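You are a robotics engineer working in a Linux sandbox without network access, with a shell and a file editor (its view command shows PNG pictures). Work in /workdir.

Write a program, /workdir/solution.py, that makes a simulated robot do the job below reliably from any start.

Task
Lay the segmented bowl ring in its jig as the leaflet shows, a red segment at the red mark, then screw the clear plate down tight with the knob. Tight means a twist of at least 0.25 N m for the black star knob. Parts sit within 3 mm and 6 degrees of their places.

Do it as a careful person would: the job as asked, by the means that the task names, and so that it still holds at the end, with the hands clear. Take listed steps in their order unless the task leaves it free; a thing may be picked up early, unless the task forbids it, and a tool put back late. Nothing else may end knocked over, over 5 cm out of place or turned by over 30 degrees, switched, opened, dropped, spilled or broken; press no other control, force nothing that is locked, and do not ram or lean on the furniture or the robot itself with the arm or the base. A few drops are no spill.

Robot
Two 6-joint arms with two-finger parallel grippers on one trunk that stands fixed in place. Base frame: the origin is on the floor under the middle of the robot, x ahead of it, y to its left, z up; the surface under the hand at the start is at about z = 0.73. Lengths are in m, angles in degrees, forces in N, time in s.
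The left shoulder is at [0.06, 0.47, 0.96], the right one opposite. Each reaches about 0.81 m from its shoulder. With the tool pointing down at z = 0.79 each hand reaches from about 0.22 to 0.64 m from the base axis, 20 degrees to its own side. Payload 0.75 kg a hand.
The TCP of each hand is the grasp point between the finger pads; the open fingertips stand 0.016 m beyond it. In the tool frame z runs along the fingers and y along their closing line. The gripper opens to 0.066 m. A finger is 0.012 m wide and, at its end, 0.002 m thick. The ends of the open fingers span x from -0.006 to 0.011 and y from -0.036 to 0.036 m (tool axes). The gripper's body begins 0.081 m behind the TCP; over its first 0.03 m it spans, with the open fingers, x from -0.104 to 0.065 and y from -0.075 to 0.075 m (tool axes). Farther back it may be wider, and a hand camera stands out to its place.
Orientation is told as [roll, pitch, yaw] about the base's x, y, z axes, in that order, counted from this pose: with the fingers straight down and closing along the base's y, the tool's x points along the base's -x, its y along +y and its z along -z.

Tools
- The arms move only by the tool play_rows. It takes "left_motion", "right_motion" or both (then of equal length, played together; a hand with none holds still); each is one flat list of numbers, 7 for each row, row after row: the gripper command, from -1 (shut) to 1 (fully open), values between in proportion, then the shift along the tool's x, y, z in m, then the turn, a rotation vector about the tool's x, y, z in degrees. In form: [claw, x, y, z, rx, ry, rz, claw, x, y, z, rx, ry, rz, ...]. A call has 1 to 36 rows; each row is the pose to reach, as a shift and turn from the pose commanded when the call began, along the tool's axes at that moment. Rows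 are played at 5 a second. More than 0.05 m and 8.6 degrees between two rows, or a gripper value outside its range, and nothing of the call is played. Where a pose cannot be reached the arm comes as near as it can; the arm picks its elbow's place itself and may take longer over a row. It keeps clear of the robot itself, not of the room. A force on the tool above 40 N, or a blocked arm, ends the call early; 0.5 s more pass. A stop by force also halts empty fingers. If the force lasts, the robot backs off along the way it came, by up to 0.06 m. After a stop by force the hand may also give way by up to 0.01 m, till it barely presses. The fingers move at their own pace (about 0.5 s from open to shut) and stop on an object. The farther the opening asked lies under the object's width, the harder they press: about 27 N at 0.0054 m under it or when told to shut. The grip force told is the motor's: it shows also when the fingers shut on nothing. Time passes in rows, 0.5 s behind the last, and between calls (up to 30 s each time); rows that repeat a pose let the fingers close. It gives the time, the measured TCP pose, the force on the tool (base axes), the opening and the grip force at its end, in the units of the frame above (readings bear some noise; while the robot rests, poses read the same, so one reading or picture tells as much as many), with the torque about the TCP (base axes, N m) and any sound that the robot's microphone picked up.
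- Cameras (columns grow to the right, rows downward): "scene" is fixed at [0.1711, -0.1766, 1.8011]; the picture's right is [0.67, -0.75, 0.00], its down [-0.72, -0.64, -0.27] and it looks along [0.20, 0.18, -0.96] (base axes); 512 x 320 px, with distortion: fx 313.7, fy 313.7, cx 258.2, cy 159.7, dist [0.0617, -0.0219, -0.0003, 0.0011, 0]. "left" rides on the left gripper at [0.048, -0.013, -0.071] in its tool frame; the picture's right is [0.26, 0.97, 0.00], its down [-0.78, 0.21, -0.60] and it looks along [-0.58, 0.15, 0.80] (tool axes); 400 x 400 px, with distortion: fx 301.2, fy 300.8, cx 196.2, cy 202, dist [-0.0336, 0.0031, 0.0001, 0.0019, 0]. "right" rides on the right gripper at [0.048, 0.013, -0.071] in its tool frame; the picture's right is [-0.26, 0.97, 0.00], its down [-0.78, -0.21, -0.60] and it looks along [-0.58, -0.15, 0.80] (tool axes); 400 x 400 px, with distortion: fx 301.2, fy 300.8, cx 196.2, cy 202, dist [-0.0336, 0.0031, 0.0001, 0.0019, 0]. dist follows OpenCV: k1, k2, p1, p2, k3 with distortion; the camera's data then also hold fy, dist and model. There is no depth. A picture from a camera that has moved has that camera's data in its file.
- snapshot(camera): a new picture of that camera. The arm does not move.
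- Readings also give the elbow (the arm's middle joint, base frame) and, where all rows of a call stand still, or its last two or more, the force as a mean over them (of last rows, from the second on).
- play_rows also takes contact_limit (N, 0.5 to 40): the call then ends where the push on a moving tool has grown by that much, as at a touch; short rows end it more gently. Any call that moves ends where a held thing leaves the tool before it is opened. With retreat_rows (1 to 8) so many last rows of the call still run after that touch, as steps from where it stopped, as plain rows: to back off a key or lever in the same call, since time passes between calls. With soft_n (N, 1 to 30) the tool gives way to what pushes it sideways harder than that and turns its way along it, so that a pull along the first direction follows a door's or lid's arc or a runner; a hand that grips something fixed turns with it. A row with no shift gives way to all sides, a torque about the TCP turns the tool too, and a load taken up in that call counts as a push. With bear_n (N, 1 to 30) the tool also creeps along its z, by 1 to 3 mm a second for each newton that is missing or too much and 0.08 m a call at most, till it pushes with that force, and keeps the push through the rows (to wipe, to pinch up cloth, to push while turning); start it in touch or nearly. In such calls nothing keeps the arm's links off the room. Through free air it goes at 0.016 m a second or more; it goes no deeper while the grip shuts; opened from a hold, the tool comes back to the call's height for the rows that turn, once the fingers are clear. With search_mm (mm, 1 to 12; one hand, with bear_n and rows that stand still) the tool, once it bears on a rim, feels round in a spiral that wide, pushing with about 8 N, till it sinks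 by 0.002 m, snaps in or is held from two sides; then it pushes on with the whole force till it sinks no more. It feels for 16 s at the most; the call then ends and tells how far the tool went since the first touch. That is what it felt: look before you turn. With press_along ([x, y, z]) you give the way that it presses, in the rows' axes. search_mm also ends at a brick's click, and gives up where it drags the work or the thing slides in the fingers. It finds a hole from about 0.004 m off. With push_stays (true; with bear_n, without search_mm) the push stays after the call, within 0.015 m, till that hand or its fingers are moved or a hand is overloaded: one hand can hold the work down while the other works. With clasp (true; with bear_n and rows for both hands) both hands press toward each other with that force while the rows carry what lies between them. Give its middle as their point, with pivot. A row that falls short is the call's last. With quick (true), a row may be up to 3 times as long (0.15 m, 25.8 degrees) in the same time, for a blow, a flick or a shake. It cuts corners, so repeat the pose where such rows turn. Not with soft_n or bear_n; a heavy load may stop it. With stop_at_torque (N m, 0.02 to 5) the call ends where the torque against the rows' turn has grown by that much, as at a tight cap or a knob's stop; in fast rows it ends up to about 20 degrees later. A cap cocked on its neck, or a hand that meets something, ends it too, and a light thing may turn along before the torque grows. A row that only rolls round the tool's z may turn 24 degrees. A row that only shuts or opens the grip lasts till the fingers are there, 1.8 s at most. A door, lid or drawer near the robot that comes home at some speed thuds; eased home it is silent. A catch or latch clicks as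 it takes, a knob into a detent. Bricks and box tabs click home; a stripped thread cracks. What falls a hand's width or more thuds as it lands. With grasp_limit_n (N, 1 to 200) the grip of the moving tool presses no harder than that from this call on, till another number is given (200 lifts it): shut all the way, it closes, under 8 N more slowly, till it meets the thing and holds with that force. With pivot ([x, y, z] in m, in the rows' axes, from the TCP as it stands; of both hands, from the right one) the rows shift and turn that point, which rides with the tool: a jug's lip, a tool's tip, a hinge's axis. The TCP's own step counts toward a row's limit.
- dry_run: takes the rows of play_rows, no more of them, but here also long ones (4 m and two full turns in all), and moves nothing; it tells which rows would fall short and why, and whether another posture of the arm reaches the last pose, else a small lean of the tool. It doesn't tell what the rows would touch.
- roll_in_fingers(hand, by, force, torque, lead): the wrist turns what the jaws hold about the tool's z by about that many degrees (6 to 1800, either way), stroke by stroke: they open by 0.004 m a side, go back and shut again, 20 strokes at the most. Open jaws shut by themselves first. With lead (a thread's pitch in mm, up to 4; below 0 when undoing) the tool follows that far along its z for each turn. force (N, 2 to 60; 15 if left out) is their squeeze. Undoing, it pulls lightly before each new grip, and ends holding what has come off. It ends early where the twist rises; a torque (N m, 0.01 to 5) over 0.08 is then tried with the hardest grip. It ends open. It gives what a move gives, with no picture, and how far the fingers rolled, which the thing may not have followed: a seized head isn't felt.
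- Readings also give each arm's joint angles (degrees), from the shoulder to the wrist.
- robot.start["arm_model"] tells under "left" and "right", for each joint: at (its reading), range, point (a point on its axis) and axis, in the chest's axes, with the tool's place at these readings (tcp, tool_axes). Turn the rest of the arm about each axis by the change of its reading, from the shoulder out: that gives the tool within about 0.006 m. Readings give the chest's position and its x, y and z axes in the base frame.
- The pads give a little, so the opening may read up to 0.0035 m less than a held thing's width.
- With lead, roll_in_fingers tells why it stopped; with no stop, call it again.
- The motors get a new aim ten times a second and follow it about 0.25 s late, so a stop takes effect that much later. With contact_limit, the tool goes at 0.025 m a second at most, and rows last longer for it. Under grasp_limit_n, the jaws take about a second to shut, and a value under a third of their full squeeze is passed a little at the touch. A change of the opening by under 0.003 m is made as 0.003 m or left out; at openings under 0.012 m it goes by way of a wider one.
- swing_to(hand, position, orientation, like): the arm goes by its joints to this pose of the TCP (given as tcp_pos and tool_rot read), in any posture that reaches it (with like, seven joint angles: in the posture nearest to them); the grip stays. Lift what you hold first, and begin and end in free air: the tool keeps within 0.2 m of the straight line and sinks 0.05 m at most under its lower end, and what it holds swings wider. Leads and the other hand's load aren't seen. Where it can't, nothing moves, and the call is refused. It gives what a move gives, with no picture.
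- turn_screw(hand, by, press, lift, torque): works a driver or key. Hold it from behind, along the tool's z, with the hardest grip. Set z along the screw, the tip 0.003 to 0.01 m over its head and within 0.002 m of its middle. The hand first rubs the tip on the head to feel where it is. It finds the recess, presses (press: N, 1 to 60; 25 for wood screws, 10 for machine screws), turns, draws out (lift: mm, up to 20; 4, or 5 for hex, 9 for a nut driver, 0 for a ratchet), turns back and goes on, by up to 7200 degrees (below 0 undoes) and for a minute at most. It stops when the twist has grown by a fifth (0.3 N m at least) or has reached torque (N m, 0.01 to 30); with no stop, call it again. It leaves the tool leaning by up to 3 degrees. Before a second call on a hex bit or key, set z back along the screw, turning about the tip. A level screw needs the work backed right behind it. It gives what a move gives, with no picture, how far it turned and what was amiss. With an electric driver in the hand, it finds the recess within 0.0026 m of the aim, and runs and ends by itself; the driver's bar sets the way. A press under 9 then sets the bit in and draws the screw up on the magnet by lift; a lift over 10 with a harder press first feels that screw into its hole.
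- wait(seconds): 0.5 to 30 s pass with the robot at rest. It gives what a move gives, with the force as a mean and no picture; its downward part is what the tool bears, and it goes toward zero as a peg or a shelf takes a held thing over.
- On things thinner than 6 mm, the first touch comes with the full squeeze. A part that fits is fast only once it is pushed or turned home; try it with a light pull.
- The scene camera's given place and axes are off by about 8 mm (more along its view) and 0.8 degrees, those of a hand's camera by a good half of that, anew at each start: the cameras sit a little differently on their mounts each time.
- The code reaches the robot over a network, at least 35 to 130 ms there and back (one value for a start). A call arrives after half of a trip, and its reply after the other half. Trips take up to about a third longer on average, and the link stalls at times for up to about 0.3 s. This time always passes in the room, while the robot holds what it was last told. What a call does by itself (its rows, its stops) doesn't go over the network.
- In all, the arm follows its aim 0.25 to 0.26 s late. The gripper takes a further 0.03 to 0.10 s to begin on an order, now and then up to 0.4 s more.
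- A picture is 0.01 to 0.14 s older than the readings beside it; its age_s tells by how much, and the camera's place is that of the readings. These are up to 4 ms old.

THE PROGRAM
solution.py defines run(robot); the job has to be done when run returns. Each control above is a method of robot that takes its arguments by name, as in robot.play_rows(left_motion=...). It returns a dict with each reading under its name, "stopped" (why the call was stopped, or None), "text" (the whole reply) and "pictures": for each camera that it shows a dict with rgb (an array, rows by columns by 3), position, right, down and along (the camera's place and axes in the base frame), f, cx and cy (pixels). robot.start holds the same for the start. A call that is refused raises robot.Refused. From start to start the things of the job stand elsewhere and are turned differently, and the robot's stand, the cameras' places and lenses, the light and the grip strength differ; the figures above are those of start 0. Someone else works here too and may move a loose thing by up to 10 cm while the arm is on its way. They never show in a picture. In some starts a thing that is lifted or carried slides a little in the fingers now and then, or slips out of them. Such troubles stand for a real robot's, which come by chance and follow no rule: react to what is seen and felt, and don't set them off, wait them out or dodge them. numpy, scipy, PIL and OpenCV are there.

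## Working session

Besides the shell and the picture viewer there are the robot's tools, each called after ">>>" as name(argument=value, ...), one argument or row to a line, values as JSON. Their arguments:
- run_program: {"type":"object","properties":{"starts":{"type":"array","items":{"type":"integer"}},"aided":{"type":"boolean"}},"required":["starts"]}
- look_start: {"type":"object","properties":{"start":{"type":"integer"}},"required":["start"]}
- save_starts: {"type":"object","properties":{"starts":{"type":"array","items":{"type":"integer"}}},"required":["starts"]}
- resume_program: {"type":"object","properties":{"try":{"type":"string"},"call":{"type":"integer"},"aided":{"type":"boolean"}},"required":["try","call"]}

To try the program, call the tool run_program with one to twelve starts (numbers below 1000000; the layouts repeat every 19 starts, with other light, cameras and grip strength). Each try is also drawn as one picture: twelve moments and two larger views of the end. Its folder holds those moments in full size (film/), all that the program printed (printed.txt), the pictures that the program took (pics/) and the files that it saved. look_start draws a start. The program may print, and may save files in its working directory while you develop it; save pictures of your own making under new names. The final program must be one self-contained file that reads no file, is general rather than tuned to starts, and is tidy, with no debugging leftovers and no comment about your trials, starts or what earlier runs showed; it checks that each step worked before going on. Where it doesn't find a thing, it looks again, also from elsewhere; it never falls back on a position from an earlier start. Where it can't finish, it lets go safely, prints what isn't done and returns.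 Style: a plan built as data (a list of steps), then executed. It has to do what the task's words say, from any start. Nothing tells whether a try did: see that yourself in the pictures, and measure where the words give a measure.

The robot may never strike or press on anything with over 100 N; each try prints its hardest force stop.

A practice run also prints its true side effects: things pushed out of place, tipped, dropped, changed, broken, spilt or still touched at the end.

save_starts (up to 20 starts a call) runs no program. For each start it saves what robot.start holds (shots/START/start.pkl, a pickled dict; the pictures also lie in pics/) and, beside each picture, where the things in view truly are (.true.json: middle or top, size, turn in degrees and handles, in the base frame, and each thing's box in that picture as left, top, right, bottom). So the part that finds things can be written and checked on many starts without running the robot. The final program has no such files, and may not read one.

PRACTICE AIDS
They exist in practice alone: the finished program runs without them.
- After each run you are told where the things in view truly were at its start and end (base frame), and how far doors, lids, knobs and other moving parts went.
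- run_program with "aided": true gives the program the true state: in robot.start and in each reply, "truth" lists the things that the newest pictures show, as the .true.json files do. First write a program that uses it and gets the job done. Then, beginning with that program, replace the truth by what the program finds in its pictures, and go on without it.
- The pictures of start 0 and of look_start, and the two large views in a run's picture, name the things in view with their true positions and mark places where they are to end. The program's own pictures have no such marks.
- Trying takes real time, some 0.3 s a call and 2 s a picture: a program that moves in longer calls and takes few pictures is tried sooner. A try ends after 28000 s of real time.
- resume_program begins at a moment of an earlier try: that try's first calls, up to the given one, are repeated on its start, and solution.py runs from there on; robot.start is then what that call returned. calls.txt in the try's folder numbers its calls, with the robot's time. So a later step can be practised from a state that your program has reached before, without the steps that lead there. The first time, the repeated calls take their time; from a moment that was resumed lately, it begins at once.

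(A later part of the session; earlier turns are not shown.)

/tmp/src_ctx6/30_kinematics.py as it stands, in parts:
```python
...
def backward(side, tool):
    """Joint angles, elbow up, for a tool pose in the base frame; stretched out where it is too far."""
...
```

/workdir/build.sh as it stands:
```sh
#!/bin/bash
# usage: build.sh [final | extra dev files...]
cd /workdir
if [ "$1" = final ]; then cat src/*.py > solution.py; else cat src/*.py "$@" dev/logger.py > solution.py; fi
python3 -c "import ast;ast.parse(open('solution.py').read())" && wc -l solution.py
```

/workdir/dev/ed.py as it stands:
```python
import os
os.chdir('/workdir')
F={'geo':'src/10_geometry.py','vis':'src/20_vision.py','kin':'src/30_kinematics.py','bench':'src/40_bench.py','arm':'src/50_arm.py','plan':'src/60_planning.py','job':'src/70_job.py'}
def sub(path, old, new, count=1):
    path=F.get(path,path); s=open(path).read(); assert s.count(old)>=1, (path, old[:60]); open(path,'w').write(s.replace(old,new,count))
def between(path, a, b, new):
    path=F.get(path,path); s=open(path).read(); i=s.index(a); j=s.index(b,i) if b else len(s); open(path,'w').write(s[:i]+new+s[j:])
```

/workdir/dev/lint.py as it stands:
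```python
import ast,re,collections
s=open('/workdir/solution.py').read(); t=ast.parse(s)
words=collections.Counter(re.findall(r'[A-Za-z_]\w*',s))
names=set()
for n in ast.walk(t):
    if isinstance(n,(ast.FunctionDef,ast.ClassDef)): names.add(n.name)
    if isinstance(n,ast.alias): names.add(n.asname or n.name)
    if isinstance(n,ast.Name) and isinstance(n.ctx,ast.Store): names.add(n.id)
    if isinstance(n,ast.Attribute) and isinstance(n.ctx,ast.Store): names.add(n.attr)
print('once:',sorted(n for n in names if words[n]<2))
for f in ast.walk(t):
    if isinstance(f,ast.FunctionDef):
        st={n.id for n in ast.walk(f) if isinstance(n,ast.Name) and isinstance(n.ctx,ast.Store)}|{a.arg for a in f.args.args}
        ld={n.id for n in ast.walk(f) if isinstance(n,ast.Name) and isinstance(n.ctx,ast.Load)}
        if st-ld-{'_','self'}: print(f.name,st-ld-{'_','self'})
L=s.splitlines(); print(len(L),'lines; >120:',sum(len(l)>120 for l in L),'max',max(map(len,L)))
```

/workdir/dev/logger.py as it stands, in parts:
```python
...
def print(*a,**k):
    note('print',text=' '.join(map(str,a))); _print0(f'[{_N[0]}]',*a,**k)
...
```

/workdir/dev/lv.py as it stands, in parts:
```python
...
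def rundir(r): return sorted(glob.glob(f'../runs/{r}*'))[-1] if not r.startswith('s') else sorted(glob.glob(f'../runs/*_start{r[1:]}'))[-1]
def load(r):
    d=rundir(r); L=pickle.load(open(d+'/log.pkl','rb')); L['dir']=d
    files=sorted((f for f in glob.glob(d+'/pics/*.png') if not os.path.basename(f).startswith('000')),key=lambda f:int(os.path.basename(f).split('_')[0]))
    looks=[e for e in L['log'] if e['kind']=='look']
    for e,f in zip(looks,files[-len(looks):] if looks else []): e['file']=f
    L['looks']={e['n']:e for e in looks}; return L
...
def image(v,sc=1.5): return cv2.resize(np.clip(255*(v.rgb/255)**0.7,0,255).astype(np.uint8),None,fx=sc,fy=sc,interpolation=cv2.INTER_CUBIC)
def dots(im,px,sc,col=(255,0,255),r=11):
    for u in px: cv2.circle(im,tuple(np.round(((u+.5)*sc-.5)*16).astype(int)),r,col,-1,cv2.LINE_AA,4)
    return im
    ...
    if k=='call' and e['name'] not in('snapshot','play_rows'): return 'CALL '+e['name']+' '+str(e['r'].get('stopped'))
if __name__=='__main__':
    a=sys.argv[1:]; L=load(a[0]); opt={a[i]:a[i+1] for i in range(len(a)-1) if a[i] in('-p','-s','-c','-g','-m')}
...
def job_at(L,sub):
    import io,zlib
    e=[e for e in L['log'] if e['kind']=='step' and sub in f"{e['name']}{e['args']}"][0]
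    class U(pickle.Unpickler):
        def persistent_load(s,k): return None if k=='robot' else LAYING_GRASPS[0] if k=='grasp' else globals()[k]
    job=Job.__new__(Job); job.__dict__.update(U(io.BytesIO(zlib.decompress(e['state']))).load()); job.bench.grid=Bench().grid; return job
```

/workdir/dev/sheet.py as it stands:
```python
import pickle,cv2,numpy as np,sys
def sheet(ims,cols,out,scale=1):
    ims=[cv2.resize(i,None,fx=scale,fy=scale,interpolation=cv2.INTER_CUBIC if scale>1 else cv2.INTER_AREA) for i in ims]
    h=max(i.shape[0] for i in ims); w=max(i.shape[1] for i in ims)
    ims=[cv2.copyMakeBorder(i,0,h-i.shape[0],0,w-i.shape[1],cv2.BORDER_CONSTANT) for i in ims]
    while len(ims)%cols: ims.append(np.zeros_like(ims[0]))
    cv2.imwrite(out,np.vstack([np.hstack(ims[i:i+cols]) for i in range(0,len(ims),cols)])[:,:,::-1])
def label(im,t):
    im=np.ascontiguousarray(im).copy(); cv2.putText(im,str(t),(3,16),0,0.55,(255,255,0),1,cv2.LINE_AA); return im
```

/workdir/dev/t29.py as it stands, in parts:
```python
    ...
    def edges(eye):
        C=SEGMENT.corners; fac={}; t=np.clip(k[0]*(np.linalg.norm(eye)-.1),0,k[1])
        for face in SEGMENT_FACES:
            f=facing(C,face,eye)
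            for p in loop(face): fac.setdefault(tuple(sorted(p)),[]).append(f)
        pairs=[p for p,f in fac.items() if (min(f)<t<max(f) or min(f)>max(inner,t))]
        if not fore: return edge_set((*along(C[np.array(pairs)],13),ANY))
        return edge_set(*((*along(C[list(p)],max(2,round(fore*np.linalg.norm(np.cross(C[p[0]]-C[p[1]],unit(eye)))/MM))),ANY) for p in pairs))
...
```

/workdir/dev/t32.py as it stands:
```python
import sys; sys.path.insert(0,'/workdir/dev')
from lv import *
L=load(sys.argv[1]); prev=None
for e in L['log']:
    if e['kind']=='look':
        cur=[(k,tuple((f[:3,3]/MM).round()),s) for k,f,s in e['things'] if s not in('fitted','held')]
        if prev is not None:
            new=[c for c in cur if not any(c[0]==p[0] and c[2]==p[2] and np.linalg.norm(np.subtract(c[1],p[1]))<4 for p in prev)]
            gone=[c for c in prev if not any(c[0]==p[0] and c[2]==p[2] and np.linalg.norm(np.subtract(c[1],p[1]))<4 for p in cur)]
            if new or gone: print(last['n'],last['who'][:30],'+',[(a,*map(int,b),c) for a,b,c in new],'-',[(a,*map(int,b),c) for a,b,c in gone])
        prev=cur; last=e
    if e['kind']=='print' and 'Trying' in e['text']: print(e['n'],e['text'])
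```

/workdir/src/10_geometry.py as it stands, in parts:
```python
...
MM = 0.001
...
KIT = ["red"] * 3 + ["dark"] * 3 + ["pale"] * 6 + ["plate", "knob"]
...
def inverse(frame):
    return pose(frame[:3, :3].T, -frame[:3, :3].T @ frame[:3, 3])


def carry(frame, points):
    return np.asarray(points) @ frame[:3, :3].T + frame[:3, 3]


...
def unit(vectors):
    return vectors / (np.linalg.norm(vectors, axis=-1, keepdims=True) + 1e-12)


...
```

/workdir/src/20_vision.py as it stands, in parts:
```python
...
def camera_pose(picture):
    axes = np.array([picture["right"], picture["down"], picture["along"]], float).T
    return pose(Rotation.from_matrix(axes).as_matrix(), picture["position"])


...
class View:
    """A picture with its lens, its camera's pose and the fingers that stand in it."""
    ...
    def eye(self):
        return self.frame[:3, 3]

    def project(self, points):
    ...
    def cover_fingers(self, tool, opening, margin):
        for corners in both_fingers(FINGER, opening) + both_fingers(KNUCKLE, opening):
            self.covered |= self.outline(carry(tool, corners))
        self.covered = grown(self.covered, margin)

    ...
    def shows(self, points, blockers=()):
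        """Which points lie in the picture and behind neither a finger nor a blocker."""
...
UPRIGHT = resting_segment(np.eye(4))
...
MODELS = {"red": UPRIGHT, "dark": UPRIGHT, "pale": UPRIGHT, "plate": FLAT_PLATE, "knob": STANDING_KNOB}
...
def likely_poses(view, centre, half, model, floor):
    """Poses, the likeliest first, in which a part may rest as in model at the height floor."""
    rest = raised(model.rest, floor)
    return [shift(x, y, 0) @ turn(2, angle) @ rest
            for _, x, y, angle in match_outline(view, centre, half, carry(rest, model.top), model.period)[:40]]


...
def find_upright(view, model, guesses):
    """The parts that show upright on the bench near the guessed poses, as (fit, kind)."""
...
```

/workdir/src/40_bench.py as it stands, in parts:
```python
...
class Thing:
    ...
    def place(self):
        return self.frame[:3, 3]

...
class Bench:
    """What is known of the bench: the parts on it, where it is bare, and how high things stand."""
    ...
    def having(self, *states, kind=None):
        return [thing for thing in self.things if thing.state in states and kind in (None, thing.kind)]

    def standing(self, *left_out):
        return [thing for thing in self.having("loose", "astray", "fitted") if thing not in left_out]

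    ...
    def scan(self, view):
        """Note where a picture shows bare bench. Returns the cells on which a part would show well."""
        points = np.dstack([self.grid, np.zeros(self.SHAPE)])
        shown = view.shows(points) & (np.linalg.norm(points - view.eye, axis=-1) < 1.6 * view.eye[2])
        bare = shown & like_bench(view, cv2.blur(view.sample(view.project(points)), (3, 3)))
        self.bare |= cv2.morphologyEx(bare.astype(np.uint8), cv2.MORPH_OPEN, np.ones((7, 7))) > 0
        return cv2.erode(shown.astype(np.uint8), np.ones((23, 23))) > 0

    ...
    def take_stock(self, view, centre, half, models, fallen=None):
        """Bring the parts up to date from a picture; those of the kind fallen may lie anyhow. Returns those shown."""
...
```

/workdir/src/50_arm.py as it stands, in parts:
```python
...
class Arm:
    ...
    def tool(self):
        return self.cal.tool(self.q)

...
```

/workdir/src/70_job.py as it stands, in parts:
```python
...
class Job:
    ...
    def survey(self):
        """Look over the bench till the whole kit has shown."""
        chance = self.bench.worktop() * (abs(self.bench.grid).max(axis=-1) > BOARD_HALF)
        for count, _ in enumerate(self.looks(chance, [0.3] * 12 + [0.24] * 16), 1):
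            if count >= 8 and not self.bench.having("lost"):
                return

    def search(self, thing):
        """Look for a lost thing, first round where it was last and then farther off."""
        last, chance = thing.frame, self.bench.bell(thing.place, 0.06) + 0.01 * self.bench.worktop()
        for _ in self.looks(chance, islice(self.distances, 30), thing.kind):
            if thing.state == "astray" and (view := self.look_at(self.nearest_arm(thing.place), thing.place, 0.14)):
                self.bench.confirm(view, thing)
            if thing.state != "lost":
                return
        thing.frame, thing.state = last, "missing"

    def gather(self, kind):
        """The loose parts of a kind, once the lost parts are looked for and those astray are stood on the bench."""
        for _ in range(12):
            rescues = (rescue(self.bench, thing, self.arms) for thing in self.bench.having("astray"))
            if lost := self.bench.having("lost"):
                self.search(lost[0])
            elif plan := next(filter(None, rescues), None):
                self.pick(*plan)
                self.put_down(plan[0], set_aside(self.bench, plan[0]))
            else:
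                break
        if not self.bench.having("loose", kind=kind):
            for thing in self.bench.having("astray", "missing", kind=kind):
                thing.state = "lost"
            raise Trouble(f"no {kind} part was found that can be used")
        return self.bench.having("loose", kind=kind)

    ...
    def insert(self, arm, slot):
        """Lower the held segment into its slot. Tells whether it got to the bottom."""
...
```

View /workdir/dev/a.png

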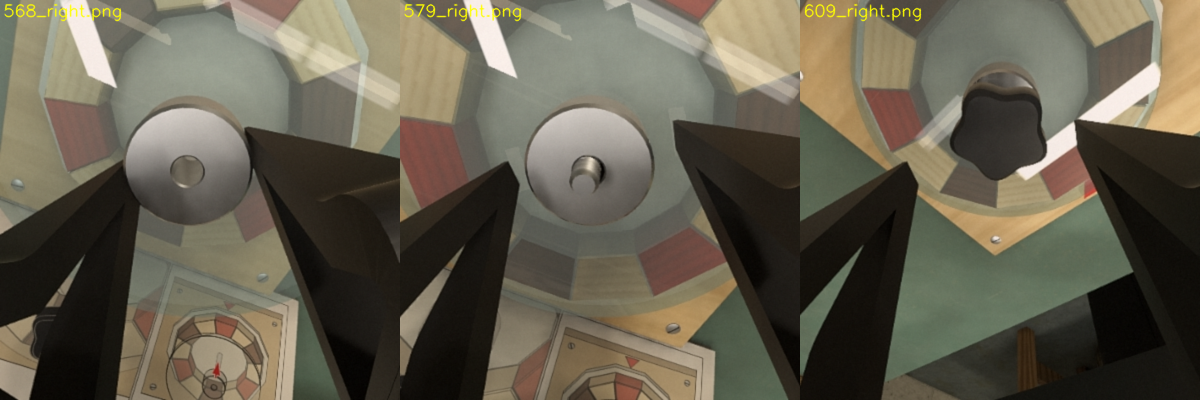

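>>> run_program(
  starts=[115,116],
  aided=true,
)

```text
start 115: the program ran to its end; ended at 1224 s after 569 calls; force stops 0; side effects: none; picture: runs/047_start115/film.png
truly, at the start (base frame, m): red segment middle [0.38, 0.241, 0.741], turned -134.0 degrees; pale segment middle [0.404, -0.244, 0.741], turned 80.0 degrees; pale segment middle [0.328, -0.231, 0.741], turned 175.0 degrees; red segment middle [0.406, -0.348, 0.741], turned 41.0 degrees; pale segment middle [0.291, 0.358, 0.741], turned 16.0 degrees; dark segment middle [0.252, -0.256, 0.741], turned -157.0 degrees; pale segment middle [0.25, 0.157, 0.741], turned -5.0 degrees; red segment middle [0.256, -0.413, 0.741], turned 157.0 degrees; pale segment middle [0.313, 0.238, 0.741], turned -138.0 degrees; dark segment middle [0.303, -0.331, 0.741], turned -88.0 degrees; pale segment middle [0.297, 0.092, 0.741], turned -165.0 degrees; clear press plate middle [0.549, 0.249, 0.742], turned 108.0 degrees; black star knob middle [0.468, -0.263, 0.742], turned 63.0 degrees; ring leaflet middle [0.634, -0.082, 0.863], turned -90.0 degrees; timber offcut middle [0.65, -0.065, 1.277], turned -85.0 degrees; hardwood dowel middle [0.655, -0.127, 1.274], turned -90.0 degrees
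truly, at the end (base frame, m): red segment middle [0.447, 0.004, 0.756], turned 150.0 degrees; pale segment middle [0.469, -0.081, 0.756], turned 60.0 degrees; dark segment middle [0.383, -0.103, 0.756], turned -30.0 degrees; pale segment middle [0.414, -0.112, 0.756], turned 0.0 degrees; red segment middle [0.353, -0.048, 0.756], turned -90.0 degrees; pale segment middle [0.416, 0.012, 0.756], turned 180.0 degrees; dark segment middle [0.385, 0.004, 0.756], turned -150.0 degrees; pale segment middle [0.361, -0.08, 0.756], turned -61.0 degrees; red segment middle [0.446, -0.104, 0.756], turned 30.0 degrees; pale segment middle [0.469, -0.019, 0.756], turned 120.0 degrees; dark segment middle [0.477, -0.05, 0.756], turned 90.0 degrees; pale segment middle [0.362, -0.018, 0.756], turned -120.0 degrees; clear press plate middle [0.415, -0.05, 0.779], turned 92.0 degrees; black star knob middle [0.416, -0.05, 0.803], turned 71.0 degrees; dark wooden button middle [0.315, 0.53, 0.749], turned -90.0 degrees; brass cap nut middle [0.315, 0.575, 0.758], turned -90.0 degrees
[567] The knob is tight, at 0.47 N m.
calls 569 t 1223.5 cpu 36

start 116: the program ran to its end; ended at 1247 s after 593 calls; force stops 0; side effects: none; picture: runs/047_start116/film.png
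truly, at the start (base frame, m): red segment middle [0.362, 0.146, 0.741], turned -96.0 degrees; pale segment middle [0.291, -0.206, 0.741], turned -124.0 degrees; dark segment middle [0.302, -0.13, 0.741], turned -111.0 degrees; pale segment middle [0.421, -0.233, 0.741], turned -116.0 degrees; red segment middle [0.385, -0.423, 0.741], turned 135.0 degrees; pale segment middle [0.403, 0.301, 0.741], turned -2.0 degrees; dark segment middle [0.349, -0.251, 0.741], turned -68.0 degrees; pale segment middle [0.288, 0.2, 0.741], turned 171.0 degrees; red segment middle [0.291, -0.441, 0.741], turned -50.0 degrees; pale segment middle [0.288, 0.116, 0.741], turned -80.0 degrees; dark segment middle [0.502, -0.405, 0.741], turned -122.0 degrees; pale segment middle [0.336, 0.043, 0.741], turned -116.0 degrees; clear press plate middle [0.543, 0.186, 0.742], turned -111.0 degrees; black star knob middle [0.456, -0.308, 0.742], turned 135.0 degrees; ring leaflet middle [0.668, -0.176, 0.863], turned -90.0 degrees; timber offcut middle [0.7, -0.115, 1.277], turned -85.0 degrees
truly, at the end (base frame, m): dark segment middle [0.527, -0.1, 0.756], turned 90.0 degrees; pale segment middle [0.466, -0.038, 0.756], turned 180.0 degrees; clear press plate middle [0.465, -0.1, 0.779], turned 61.0 degrees; black star knob middle [0.465, -0.099, 0.803], turned 140.0 degrees; brass ferrule middle [0.365, 0.572, 0.757], turned -90.0 degrees; fittings block middle [0.365, 0.55, 0.74], turned -90.0 degrees; pale cross head middle [0.515, 0.495, 0.753], turned -12.0 degrees; dark tapered head middle [0.545, 0.6, 0.767], turned -90.0 degrees
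[591] The knob is tight, at 0.49 N m.
calls 593 t 1246.7 cpu 40
```

```bash
cd /workdir && ./build.sh final >/dev/null; cat > dev/t47.py <<'EOF'
# replay pictures of a logger-free run with the calibration of a logged run: t47.py RUN LOGGEDRUN first last
import sys; sys.path.insert(0,'/workdir/dev')
from lv import *
import json
def replay(run,logged):
    L=load(logged); job=job_at(L,'lay'); d=rundir(run); out=[]
    for f in sorted(glob.glob(d+'/pics/*.png'),key=lambda f:int(os.path.basename(f).split('_')[0])):
        side=f[:-4].split('_')[-1]
        if side=='scene' or os.path.basename(f).startswith('000'): continue
        p=json.load(open(f[:-4]+'.json')); p['rgb']=cv2.imread(f)[:,:,::-1]; arm=job.arms[side=='left']
        q=backward(side,camera_pose(p)@inverse(arm.cal.told_mount)); tool=arm.cal.tool(q)
        v=View(p,tool@arm.cal.mount,arm.bench_hue); v.cover_fingers(tool,.066,4); v.name=os.path.basename(f)[:-4]; out.append(v)
    return L,job,out
def aim(v,z=0):
    s=v.frame[:3,:3]@unit(np.array([0,-.1,1])); d=(v.eye[2]-z)/-s[2]; return v.eye+s*d,d
if __name__=='__main__':
    L,job,V=replay(*sys.argv[1:3]); b=Bench(); print(len(V))
    for i,v in list(enumerate(V))[int(sys.argv[3]):int(sys.argv[4])]:
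        p,d=aim(v); b.scan(v); got=b.take_stock(v,p[:2],.75*d,dict.fromkeys(MODELS.values()))
        print(i,v.name,(p[:2]/MM).round(),'%.2f'%d,len(got),'lost',''.join(t.kind[:2]+' ' for t in b.having('lost')))
    print([(t.kind,*(t.place[:2]/MM).round().astype(int).tolist()) for t in b.having('loose')])
EOF
python3 dev/t47.py 046_start116 047_start116 15 30; python3 dev/t32.py 047_start116 | head -20 | cut -c1-250
```

```text
142
15 077_right [ -21. -204.] 0.30 5 lost re re da pa pa pa pa pa pl 
16 081_left [-19. 206.] 0.31 3 lost re da pa pa pa pa 
17 085_right [-156. -102.] 0.30 5 lost re pa pa pa 
18 087_right [ -46. -396.] 0.30 2 lost re pa pa pa 
19 091_left [ -6. 403.] 0.30 3 lost re pa pa 
20 095_right [ 114. -188.] 0.30 1 lost re pa pa 
21 100_left [110. 129.] 0.30 2 lost re pa pa pa 
22 102_left [-161.  250.] 0.30 3 lost re pa 
23 106_right [-165. -223.] 0.30 7 lost re pa 
24 109_left [109. 376.] 0.30 1 lost re pa 
25 113_right [-154.   -5.] 0.30 3 lost re pa 
26 115_right [ -51. -522.] 0.30 1 lost re pa 
27 119_left [-123.  407.] 0.24 4 lost re pa 
28 122_right [-189. -333.] 0.24 2 lost pa 
29 125_right [134.  41.] 0.24 0 lost pa 
[('red', -82, -322), ('red', -105, 246), ('red', -176, -341), ('dark', -117, -150), ('dark', 36, -305), ('dark', -163, -30), ('pale', -44, -132), ('pale', -180, 216), ('pale', -176, -105), ('pale', -65, 401), ('pale', -179, 301), ('plate', 76, 288), ('knob', -10, -208), ('knob', -117, 148)]
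50 look_at<looks<survey<attempt + [('red', -82, -324, 10, 'loose'), ('dark', 36, -306, 10, 'loose'), ('pale', -45, -133, 11, 'loose'), ('knob', -11, -209, 0, 'loose')] - [('knob', 0, 0, 0, 'lost')]
53 look_at<looks<survey<attempt + [('red', -105, 247, 11, 'loose'), ('pale', -130, 143, 11, 'loose'), ('plate', 77, 286, 0, 'loose')] - [('plate', 0, 0, 0, 'lost')]
56 look_at<looks<survey<attempt + [('dark', -116, -150, 10, 'loose'), ('dark', -164, -29, 11, 'loose'), ('pale', -175, -105, 12, 'loose')] - [('dark', 0, 0, 0, 'lost'), ('dark', 0, 0, 0, 'lost')]
59 look_at<looks<survey<attempt + [('pale', -64, 401, 11, 'loose')] - []
62 look_at<looks<survey<attempt + [('red', -178, -341, 10, 'loose')] - [('red', 0, 0, 0, 'lost')]
73 look_at<looks<survey<attempt + [('pale', -178, 215, 11, 'loose'), ('pale', -177, 299, 11, 'loose')] - [('pale', 0, 0, 0, 'lost'), ('pale', 0, 0, 0, 'lost')]
76 pick<fetch<lay<attempt + [] - [('red', -83, -323, 10, 'loose')]
95 pick<fetch<lay<attempt + [] - [('red', -178, -341, 10, 'loose')]
114 pick<fetch<lay<attempt + [] - [('red', -104, 246, 10, 'loose')]
134 pick<fetch<lay<attempt + [] - [('dark', 35, -307, 11, 'loose')]
152 pick<fetch<lay<attempt + [] - [('dark', -118, -151, 10, 'loose')]
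171 pick<fetch<lay<attempt + [] - [('dark', -164, -29, 11, 'loose')]
192 pick<fetch<lay<attempt + [] - [('pale', -45, -131, 11, 'loose')]
212 pick<fetch<lay<attempt + [] - [('pale', -175, -105, 11, 'loose')]
232 pick<fetch<lay<attempt + [] - [('pale', -131, 142, 10, 'loose')]
252 pick<fetch<lay<attempt + [] - [('pale', -178, 215, 11, 'loose')]
275 pick<fetch<lay<attempt + [] - [('pale', -178, 300, 11, 'loose')]
283 put_down<fetch<lay<attempt + [('pale', -184, 228, 11, 'loose')] - []
290 pick<fetch<lay<attempt + [] - [('pale', -184, 228, 11, 'loose')]
310 pick<fetch<lay<attempt + [] - [('pale', -62, 401, 13, 'loose')]
```

```bash
cd /workdir && cat > dev/t48.py <<'EOF'
import sys; sys.path.insert(0,'/workdir/dev')
from t47 import *
L,job,V=replay('046_start116','047_start116'); P=np.array([-125,145,15])*MM; ims=[]
for i,v in list(enumerate(V))[15:75]:
    p,d=aim(v)
    if v.shows(P[None]).all() and abs(p-P)[:2].max()<.75*d:
        F=[(f,k) for m in dict.fromkeys(MODELS.values()) for f,k in find_upright(v,m,likely_poses(v,p[:2],.75*d,m,0)) if np.linalg.norm(f.frame[:2,3]-P[:2])<.03]
        print(i,'%.2f'%d,[(k,f.hits,round(float(f.share),2)) for f,k in F],end=' | ')
        if len(ims)<5:
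            sc=300/(90*v.focal[0]*MM/np.linalg.norm(P-v.eye)); im=image(v,sc)
            for f,k in F[:1]: dots(im,v.project(carry(f.frame,MODELS[k].edges[0](carry(inverse(f.frame),v.eye))[0])),sc,r=16)
            c=(v.project(P)*sc).astype(int); ims.append(label(np.ascontiguousarray(cv2.copyMakeBorder(im,150,150,150,150,0)[c[1]:c[1]+300,c[0]:c[0]+300]),str(i)))
sheet(ims,5,'a.png')
EOF
python3 dev/t48.py
```

```text
16 0.31 [('pale', 91, 1.0)] | 38 0.24 [('pale', 52, 1.0)] | 43 0.24 [('pale', 52, 1.0)] | 44 0.18 [('pale', 105, 0.9)] | 45 0.21 [('pale', 49, 1.0)] | 46 0.27 [('pale', 88, 0.97)] | 48 0.24 [('pale', 87, 0.96)] | 49 0.18 [('pale', 83, 0.81), ('pale', 83, 0.81), ('pale', 83, 0.81), ('pale', 83, 0.81)] | 60 0.21 [('pale', 115, 0.99)] | 
```

View /workdir/dev/a.png

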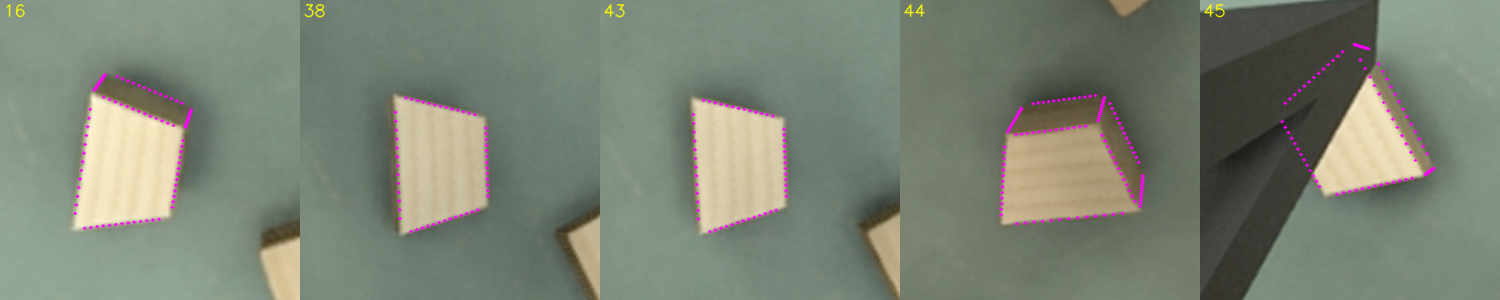

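```bash
cd /workdir && python3 - <<'EOF'
import sys; sys.path.insert(0,'/workdir/dev')
from t47 import *
for r in ('116','115'):
    L,job,V=replay('046_start'+r,'047_start'+r)
    print(r,' '.join(f"{i}{v.name.split('_')[1][0]}({aim(v)[0][0]/MM:.0f},{aim(v)[0][1]/MM:.0f};{aim(v)[1]*100:.0f})" for i,v in enumerate(V) if (28<i<80 if r=='116' else 56<i<104)))
EOF
```

```text
116 29r(134,41;24) 30r(200,-132;31) 31l(-29,585;24) 32l(-217,345;24) 33r(180,-370;24) 34l(198,319;24) 35l(-140,546;24) 36r(57,-238;24) 37r(-57,-629;24) 38l(-137,140;24) 39l(56,616;24) 40l(236,212;24) 41r(236,-48;32) 42r(32,-411;24) 43l(-118,148;24) 44r(-68,93;18) 45l(-180,201;21) 46r(-93,42;27) 47l(-21,220;16) 48l(-174,269;24) 49l(-5,127;18) 50r(-183,6;21) 51r(-1,-163;27) 52l(-45,265;16) 53r(-60,-304;24) 54r(92,-59;18) 55l(85,184;21) 56l(26,373;27) 57r(136,57;21) 58r(-189,-119;24) 59r(56,-386;18) 60l(-264,107;21) 61r(-155,-277;27) 62l(-101,399;16) 63r(-47,-480;24) 64r(138,-131;24) 65l(-228,255;21) 66l(132,311;27) 67r(-26,46;16) 68l(-32,521;24) 69r(147,-331;18) 70l(139,133;21) 71r(46,-528;27) 72r(-5,-82;16) 73r(-99,-292;16) 74r(-94,-298;15) 75r(-70,-35;17) 76r(-69,-40;18) 77r(-147,-377;18) 78r(-155,-369;15) 79r(66,-43;17)
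115 57l(-13,183;16) 58l(82,81;24) 59l(-28,319;18) 60r(-167,-247;21) 61l(-154,175;27) 62r(158,-181;21) 63l(98,247;24) 64l(-30,435;18) 65l(-139,328;21) 66r(99,-17;27) 67r(50,-306;16) 68r(-41,-473;24) 69r(-28,-100;18) 70l(82,413;21) 71r(-150,-358;27) 72l(172,171;21) 73l(152,141;27) 74l(115,138;21) 75l(145,163;23) 76l(135,94;18) 77l(163,239;21) 78l(245,143;36) 79l(22,62;21) 80l(137,308;24) 81r(153,15;24) 82r(-28,-134;20) 83l(-53,198;27) 84r(-13,-295;16) 85r(-144,-164;24) 86r(92,-101;18) 87l(-50,385;21) 88r(91,-251;27) 89l(197,188;21) 90r(-41,-414;24) 91l(-176,170;18) 92l(-234,134;22) 93r(-200,-208;17) 94r(-193,-209;15) 95r(-73,40;17) 96r(-80,39;18) 97l(-109,254;16) 98l(-111,263;14) 99l(35,48;16) 100l(30,46;17) 101r(-115,-162;17) 102r(-110,-171;15) 103r(86,-7;17)
```

```bash
cd /workdir && python3 - <<'EOF'
import sys; sys.path.insert(0,'/workdir/dev')
from ed import *
sub('bench','''    def standing(self''','''    def lacking(self):
        """The lost parts that the kit is short of; any others were seen in error."""
        known = [thing.kind for thing in self.things if thing.state != "lost"]
        return [thing for thing in self.having("lost") if known.count(thing.kind) < KIT.count(thing.kind)]

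    def standing(self''')
sub('job','if count >= 8 and not self.bench.having("lost"):','if count >= 8 and not self.bench.lacking():')
sub('job','''            if thing.state != "lost":
                return
        thing.frame''','''            if thing not in self.bench.lacking():
                return
        thing.frame''')
sub('job','if lost := self.bench.having("lost"):','if lost := self.bench.lacking():')
EOF
python3 dev/t47.py 046_start115 047_start115 15 46 | cut -c1-420; cat runs/046_start115/printed.txt
```

```text
136
15 069_right [ -18. -204.] 0.30 5 lost re re da da pa pa pa pa pl 
16 073_left [-19. 202.] 0.30 5 lost re da pa pa 
17 075_left [110. 150.] 0.30 2 lost re da pa pa 
18 079_right [-157. -154.] 0.30 4 lost re pa pa 
19 082_right [ 115. -152.] 0.30 2 lost re pa pa 
20 086_left [-20. 398.] 0.30 2 lost re pa pa 
21 089_right [ -39. -405.] 0.30 4 lost pa pa 
22 093_left [-160.  229.] 0.30 4 lost pa 
23 098_right [170.  24.] 0.30 0 lost pa 
24 100_right [-176.  -38.] 0.30 3 lost pa 
25 104_left [ 94. 415.] 0.30 2 lost pa 
26 108_right [  64. -462.] 0.30 1 lost pa 
27 111_left [-154.  367.] 0.24 3 lost 
28 115_right [  30. -281.] 0.17 2 lost 
29 121_right [  17. -287.] 0.15 0 lost 
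30 123_right [-71. -34.] 0.17 2 lost 
31 132_right [-71. -35.] 0.17 4 lost re 
32 134_right [-125. -382.] 0.17 2 lost re 
33 141_right [-134. -375.] 0.15 0 lost re 
34 144_right [  2. -60.] 0.17 0 lost re 
35 153_right [  0. -62.] 0.17 1 lost re 
36 158_left [-47. 256.] 0.16 4 lost re 
37 164_left [-47. 265.] 0.14 1 lost re 
38 166_left [-3. 56.] 0.16 1 lost re 
39 175_left [-4. 56.] 0.17 1 lost re 
40 179_right [ -97. -247.] 0.17 4 lost re 
41 186_right [-102. -257.] 0.15 1 lost re 
42 189_right [ 53. -27.] 0.17 0 lost re pa 
43 197_right [ 54. -29.] 0.18 1 lost re pa 
44 200_right [-103.   16.] 0.17 1 lost re pa 
45 206_right [-110.   20.] 0.15 0 lost re pa 
[('red', -38, 289), ('red', -160, -362), ('dark', -112, -281), ('dark', -130, 38), ('dark', -164, -207), ('pale', -87, -181), ('pale', -119, 141), ('pale', -104, 286), ('pale', -168, 205), ('pale', -128, 406), ('plate', 129, 301), ('knob', 52, -212), ('pale', -56, -243)]
Trying again: the pale part was not where it had been
The knob is tight, at 0.47 N m.
```

```bash
cd /workdir && python3 - <<'EOF'
import sys; sys.path.insert(0,'/workdir/dev')
from t47 import *
L,job,V=replay('046_start115','047_start115')
print(' '.join(f"{i}({aim(v)[0][0]/MM:.0f},{aim(v)[0][1]/MM:.0f})" for i,v in enumerate(V) if 45<i<58 or 103<i<126))
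seen=[]
for i,v in list(enumerate(V))[48:122]:
    p,d=aim(v)
    for f,k in find_upright(v,UPRIGHT,likely_poses(v,p[:2],max(.75*d,.13),UPRIGHT,0)):
        x=f.frame[:2,3]/MM
        if k=='pale' and abs(x).max()>105:
            m=[s for s in seen if np.linalg.norm(s[0]-x)<12]
            if m: m[0][1].add(i)
            else: seen.append((x,{i}))
for x,s in seen: print(x.round(),sorted(s))
EOF
```

```text
46(-57,-23) 47(-57,-22) 48(-13,-193) 49(-70,-235) 50(40,-139) 51(39,-292) 52(-109,-263) 53(55,-69) 54(115,-248) 55(-49,-333) 56(-144,-84) 57(-13,183) 104(85,0) 105(-78,428) 106(-93,425) 107(-44,54) 108(-45,47) 109(-33,-204) 110(-43,-219) 111(38,-77) 112(41,-71) 113(-77,159) 114(-89,157) 115(-49,79) 116(-43,78) 117(-219,189) 118(-209,192) 119(-119,125) 120(-144,166) 121(-140,170) 122(-59,-16) 123(-52,-6) 124(118,325) 125(117,320)
[ -87. -182.] [48, 49, 51, 52, 55, 56, 85, 101]
[ -55. -244.] [48, 49, 51, 55, 60, 84, 85, 90, 109]
[-120.  140.] [57, 61, 79, 83, 91, 92, 113]
[-105.  286.] [59, 65, 83, 87, 97]
[-166.  204.] [61, 65, 91, 92, 97, 98, 117]
[-127.  405.] [65, 105]
[143. 148.] [73]
[-134.  181.] [120]
```

```bash
cd /workdir && ./build.sh final && python3 dev/lint.py && cp solution.py old/final_b.py
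```

```text
1847 solution.py
once: []
plate_edges {'eye'}
1847 lines; >120: 0 max 120
```

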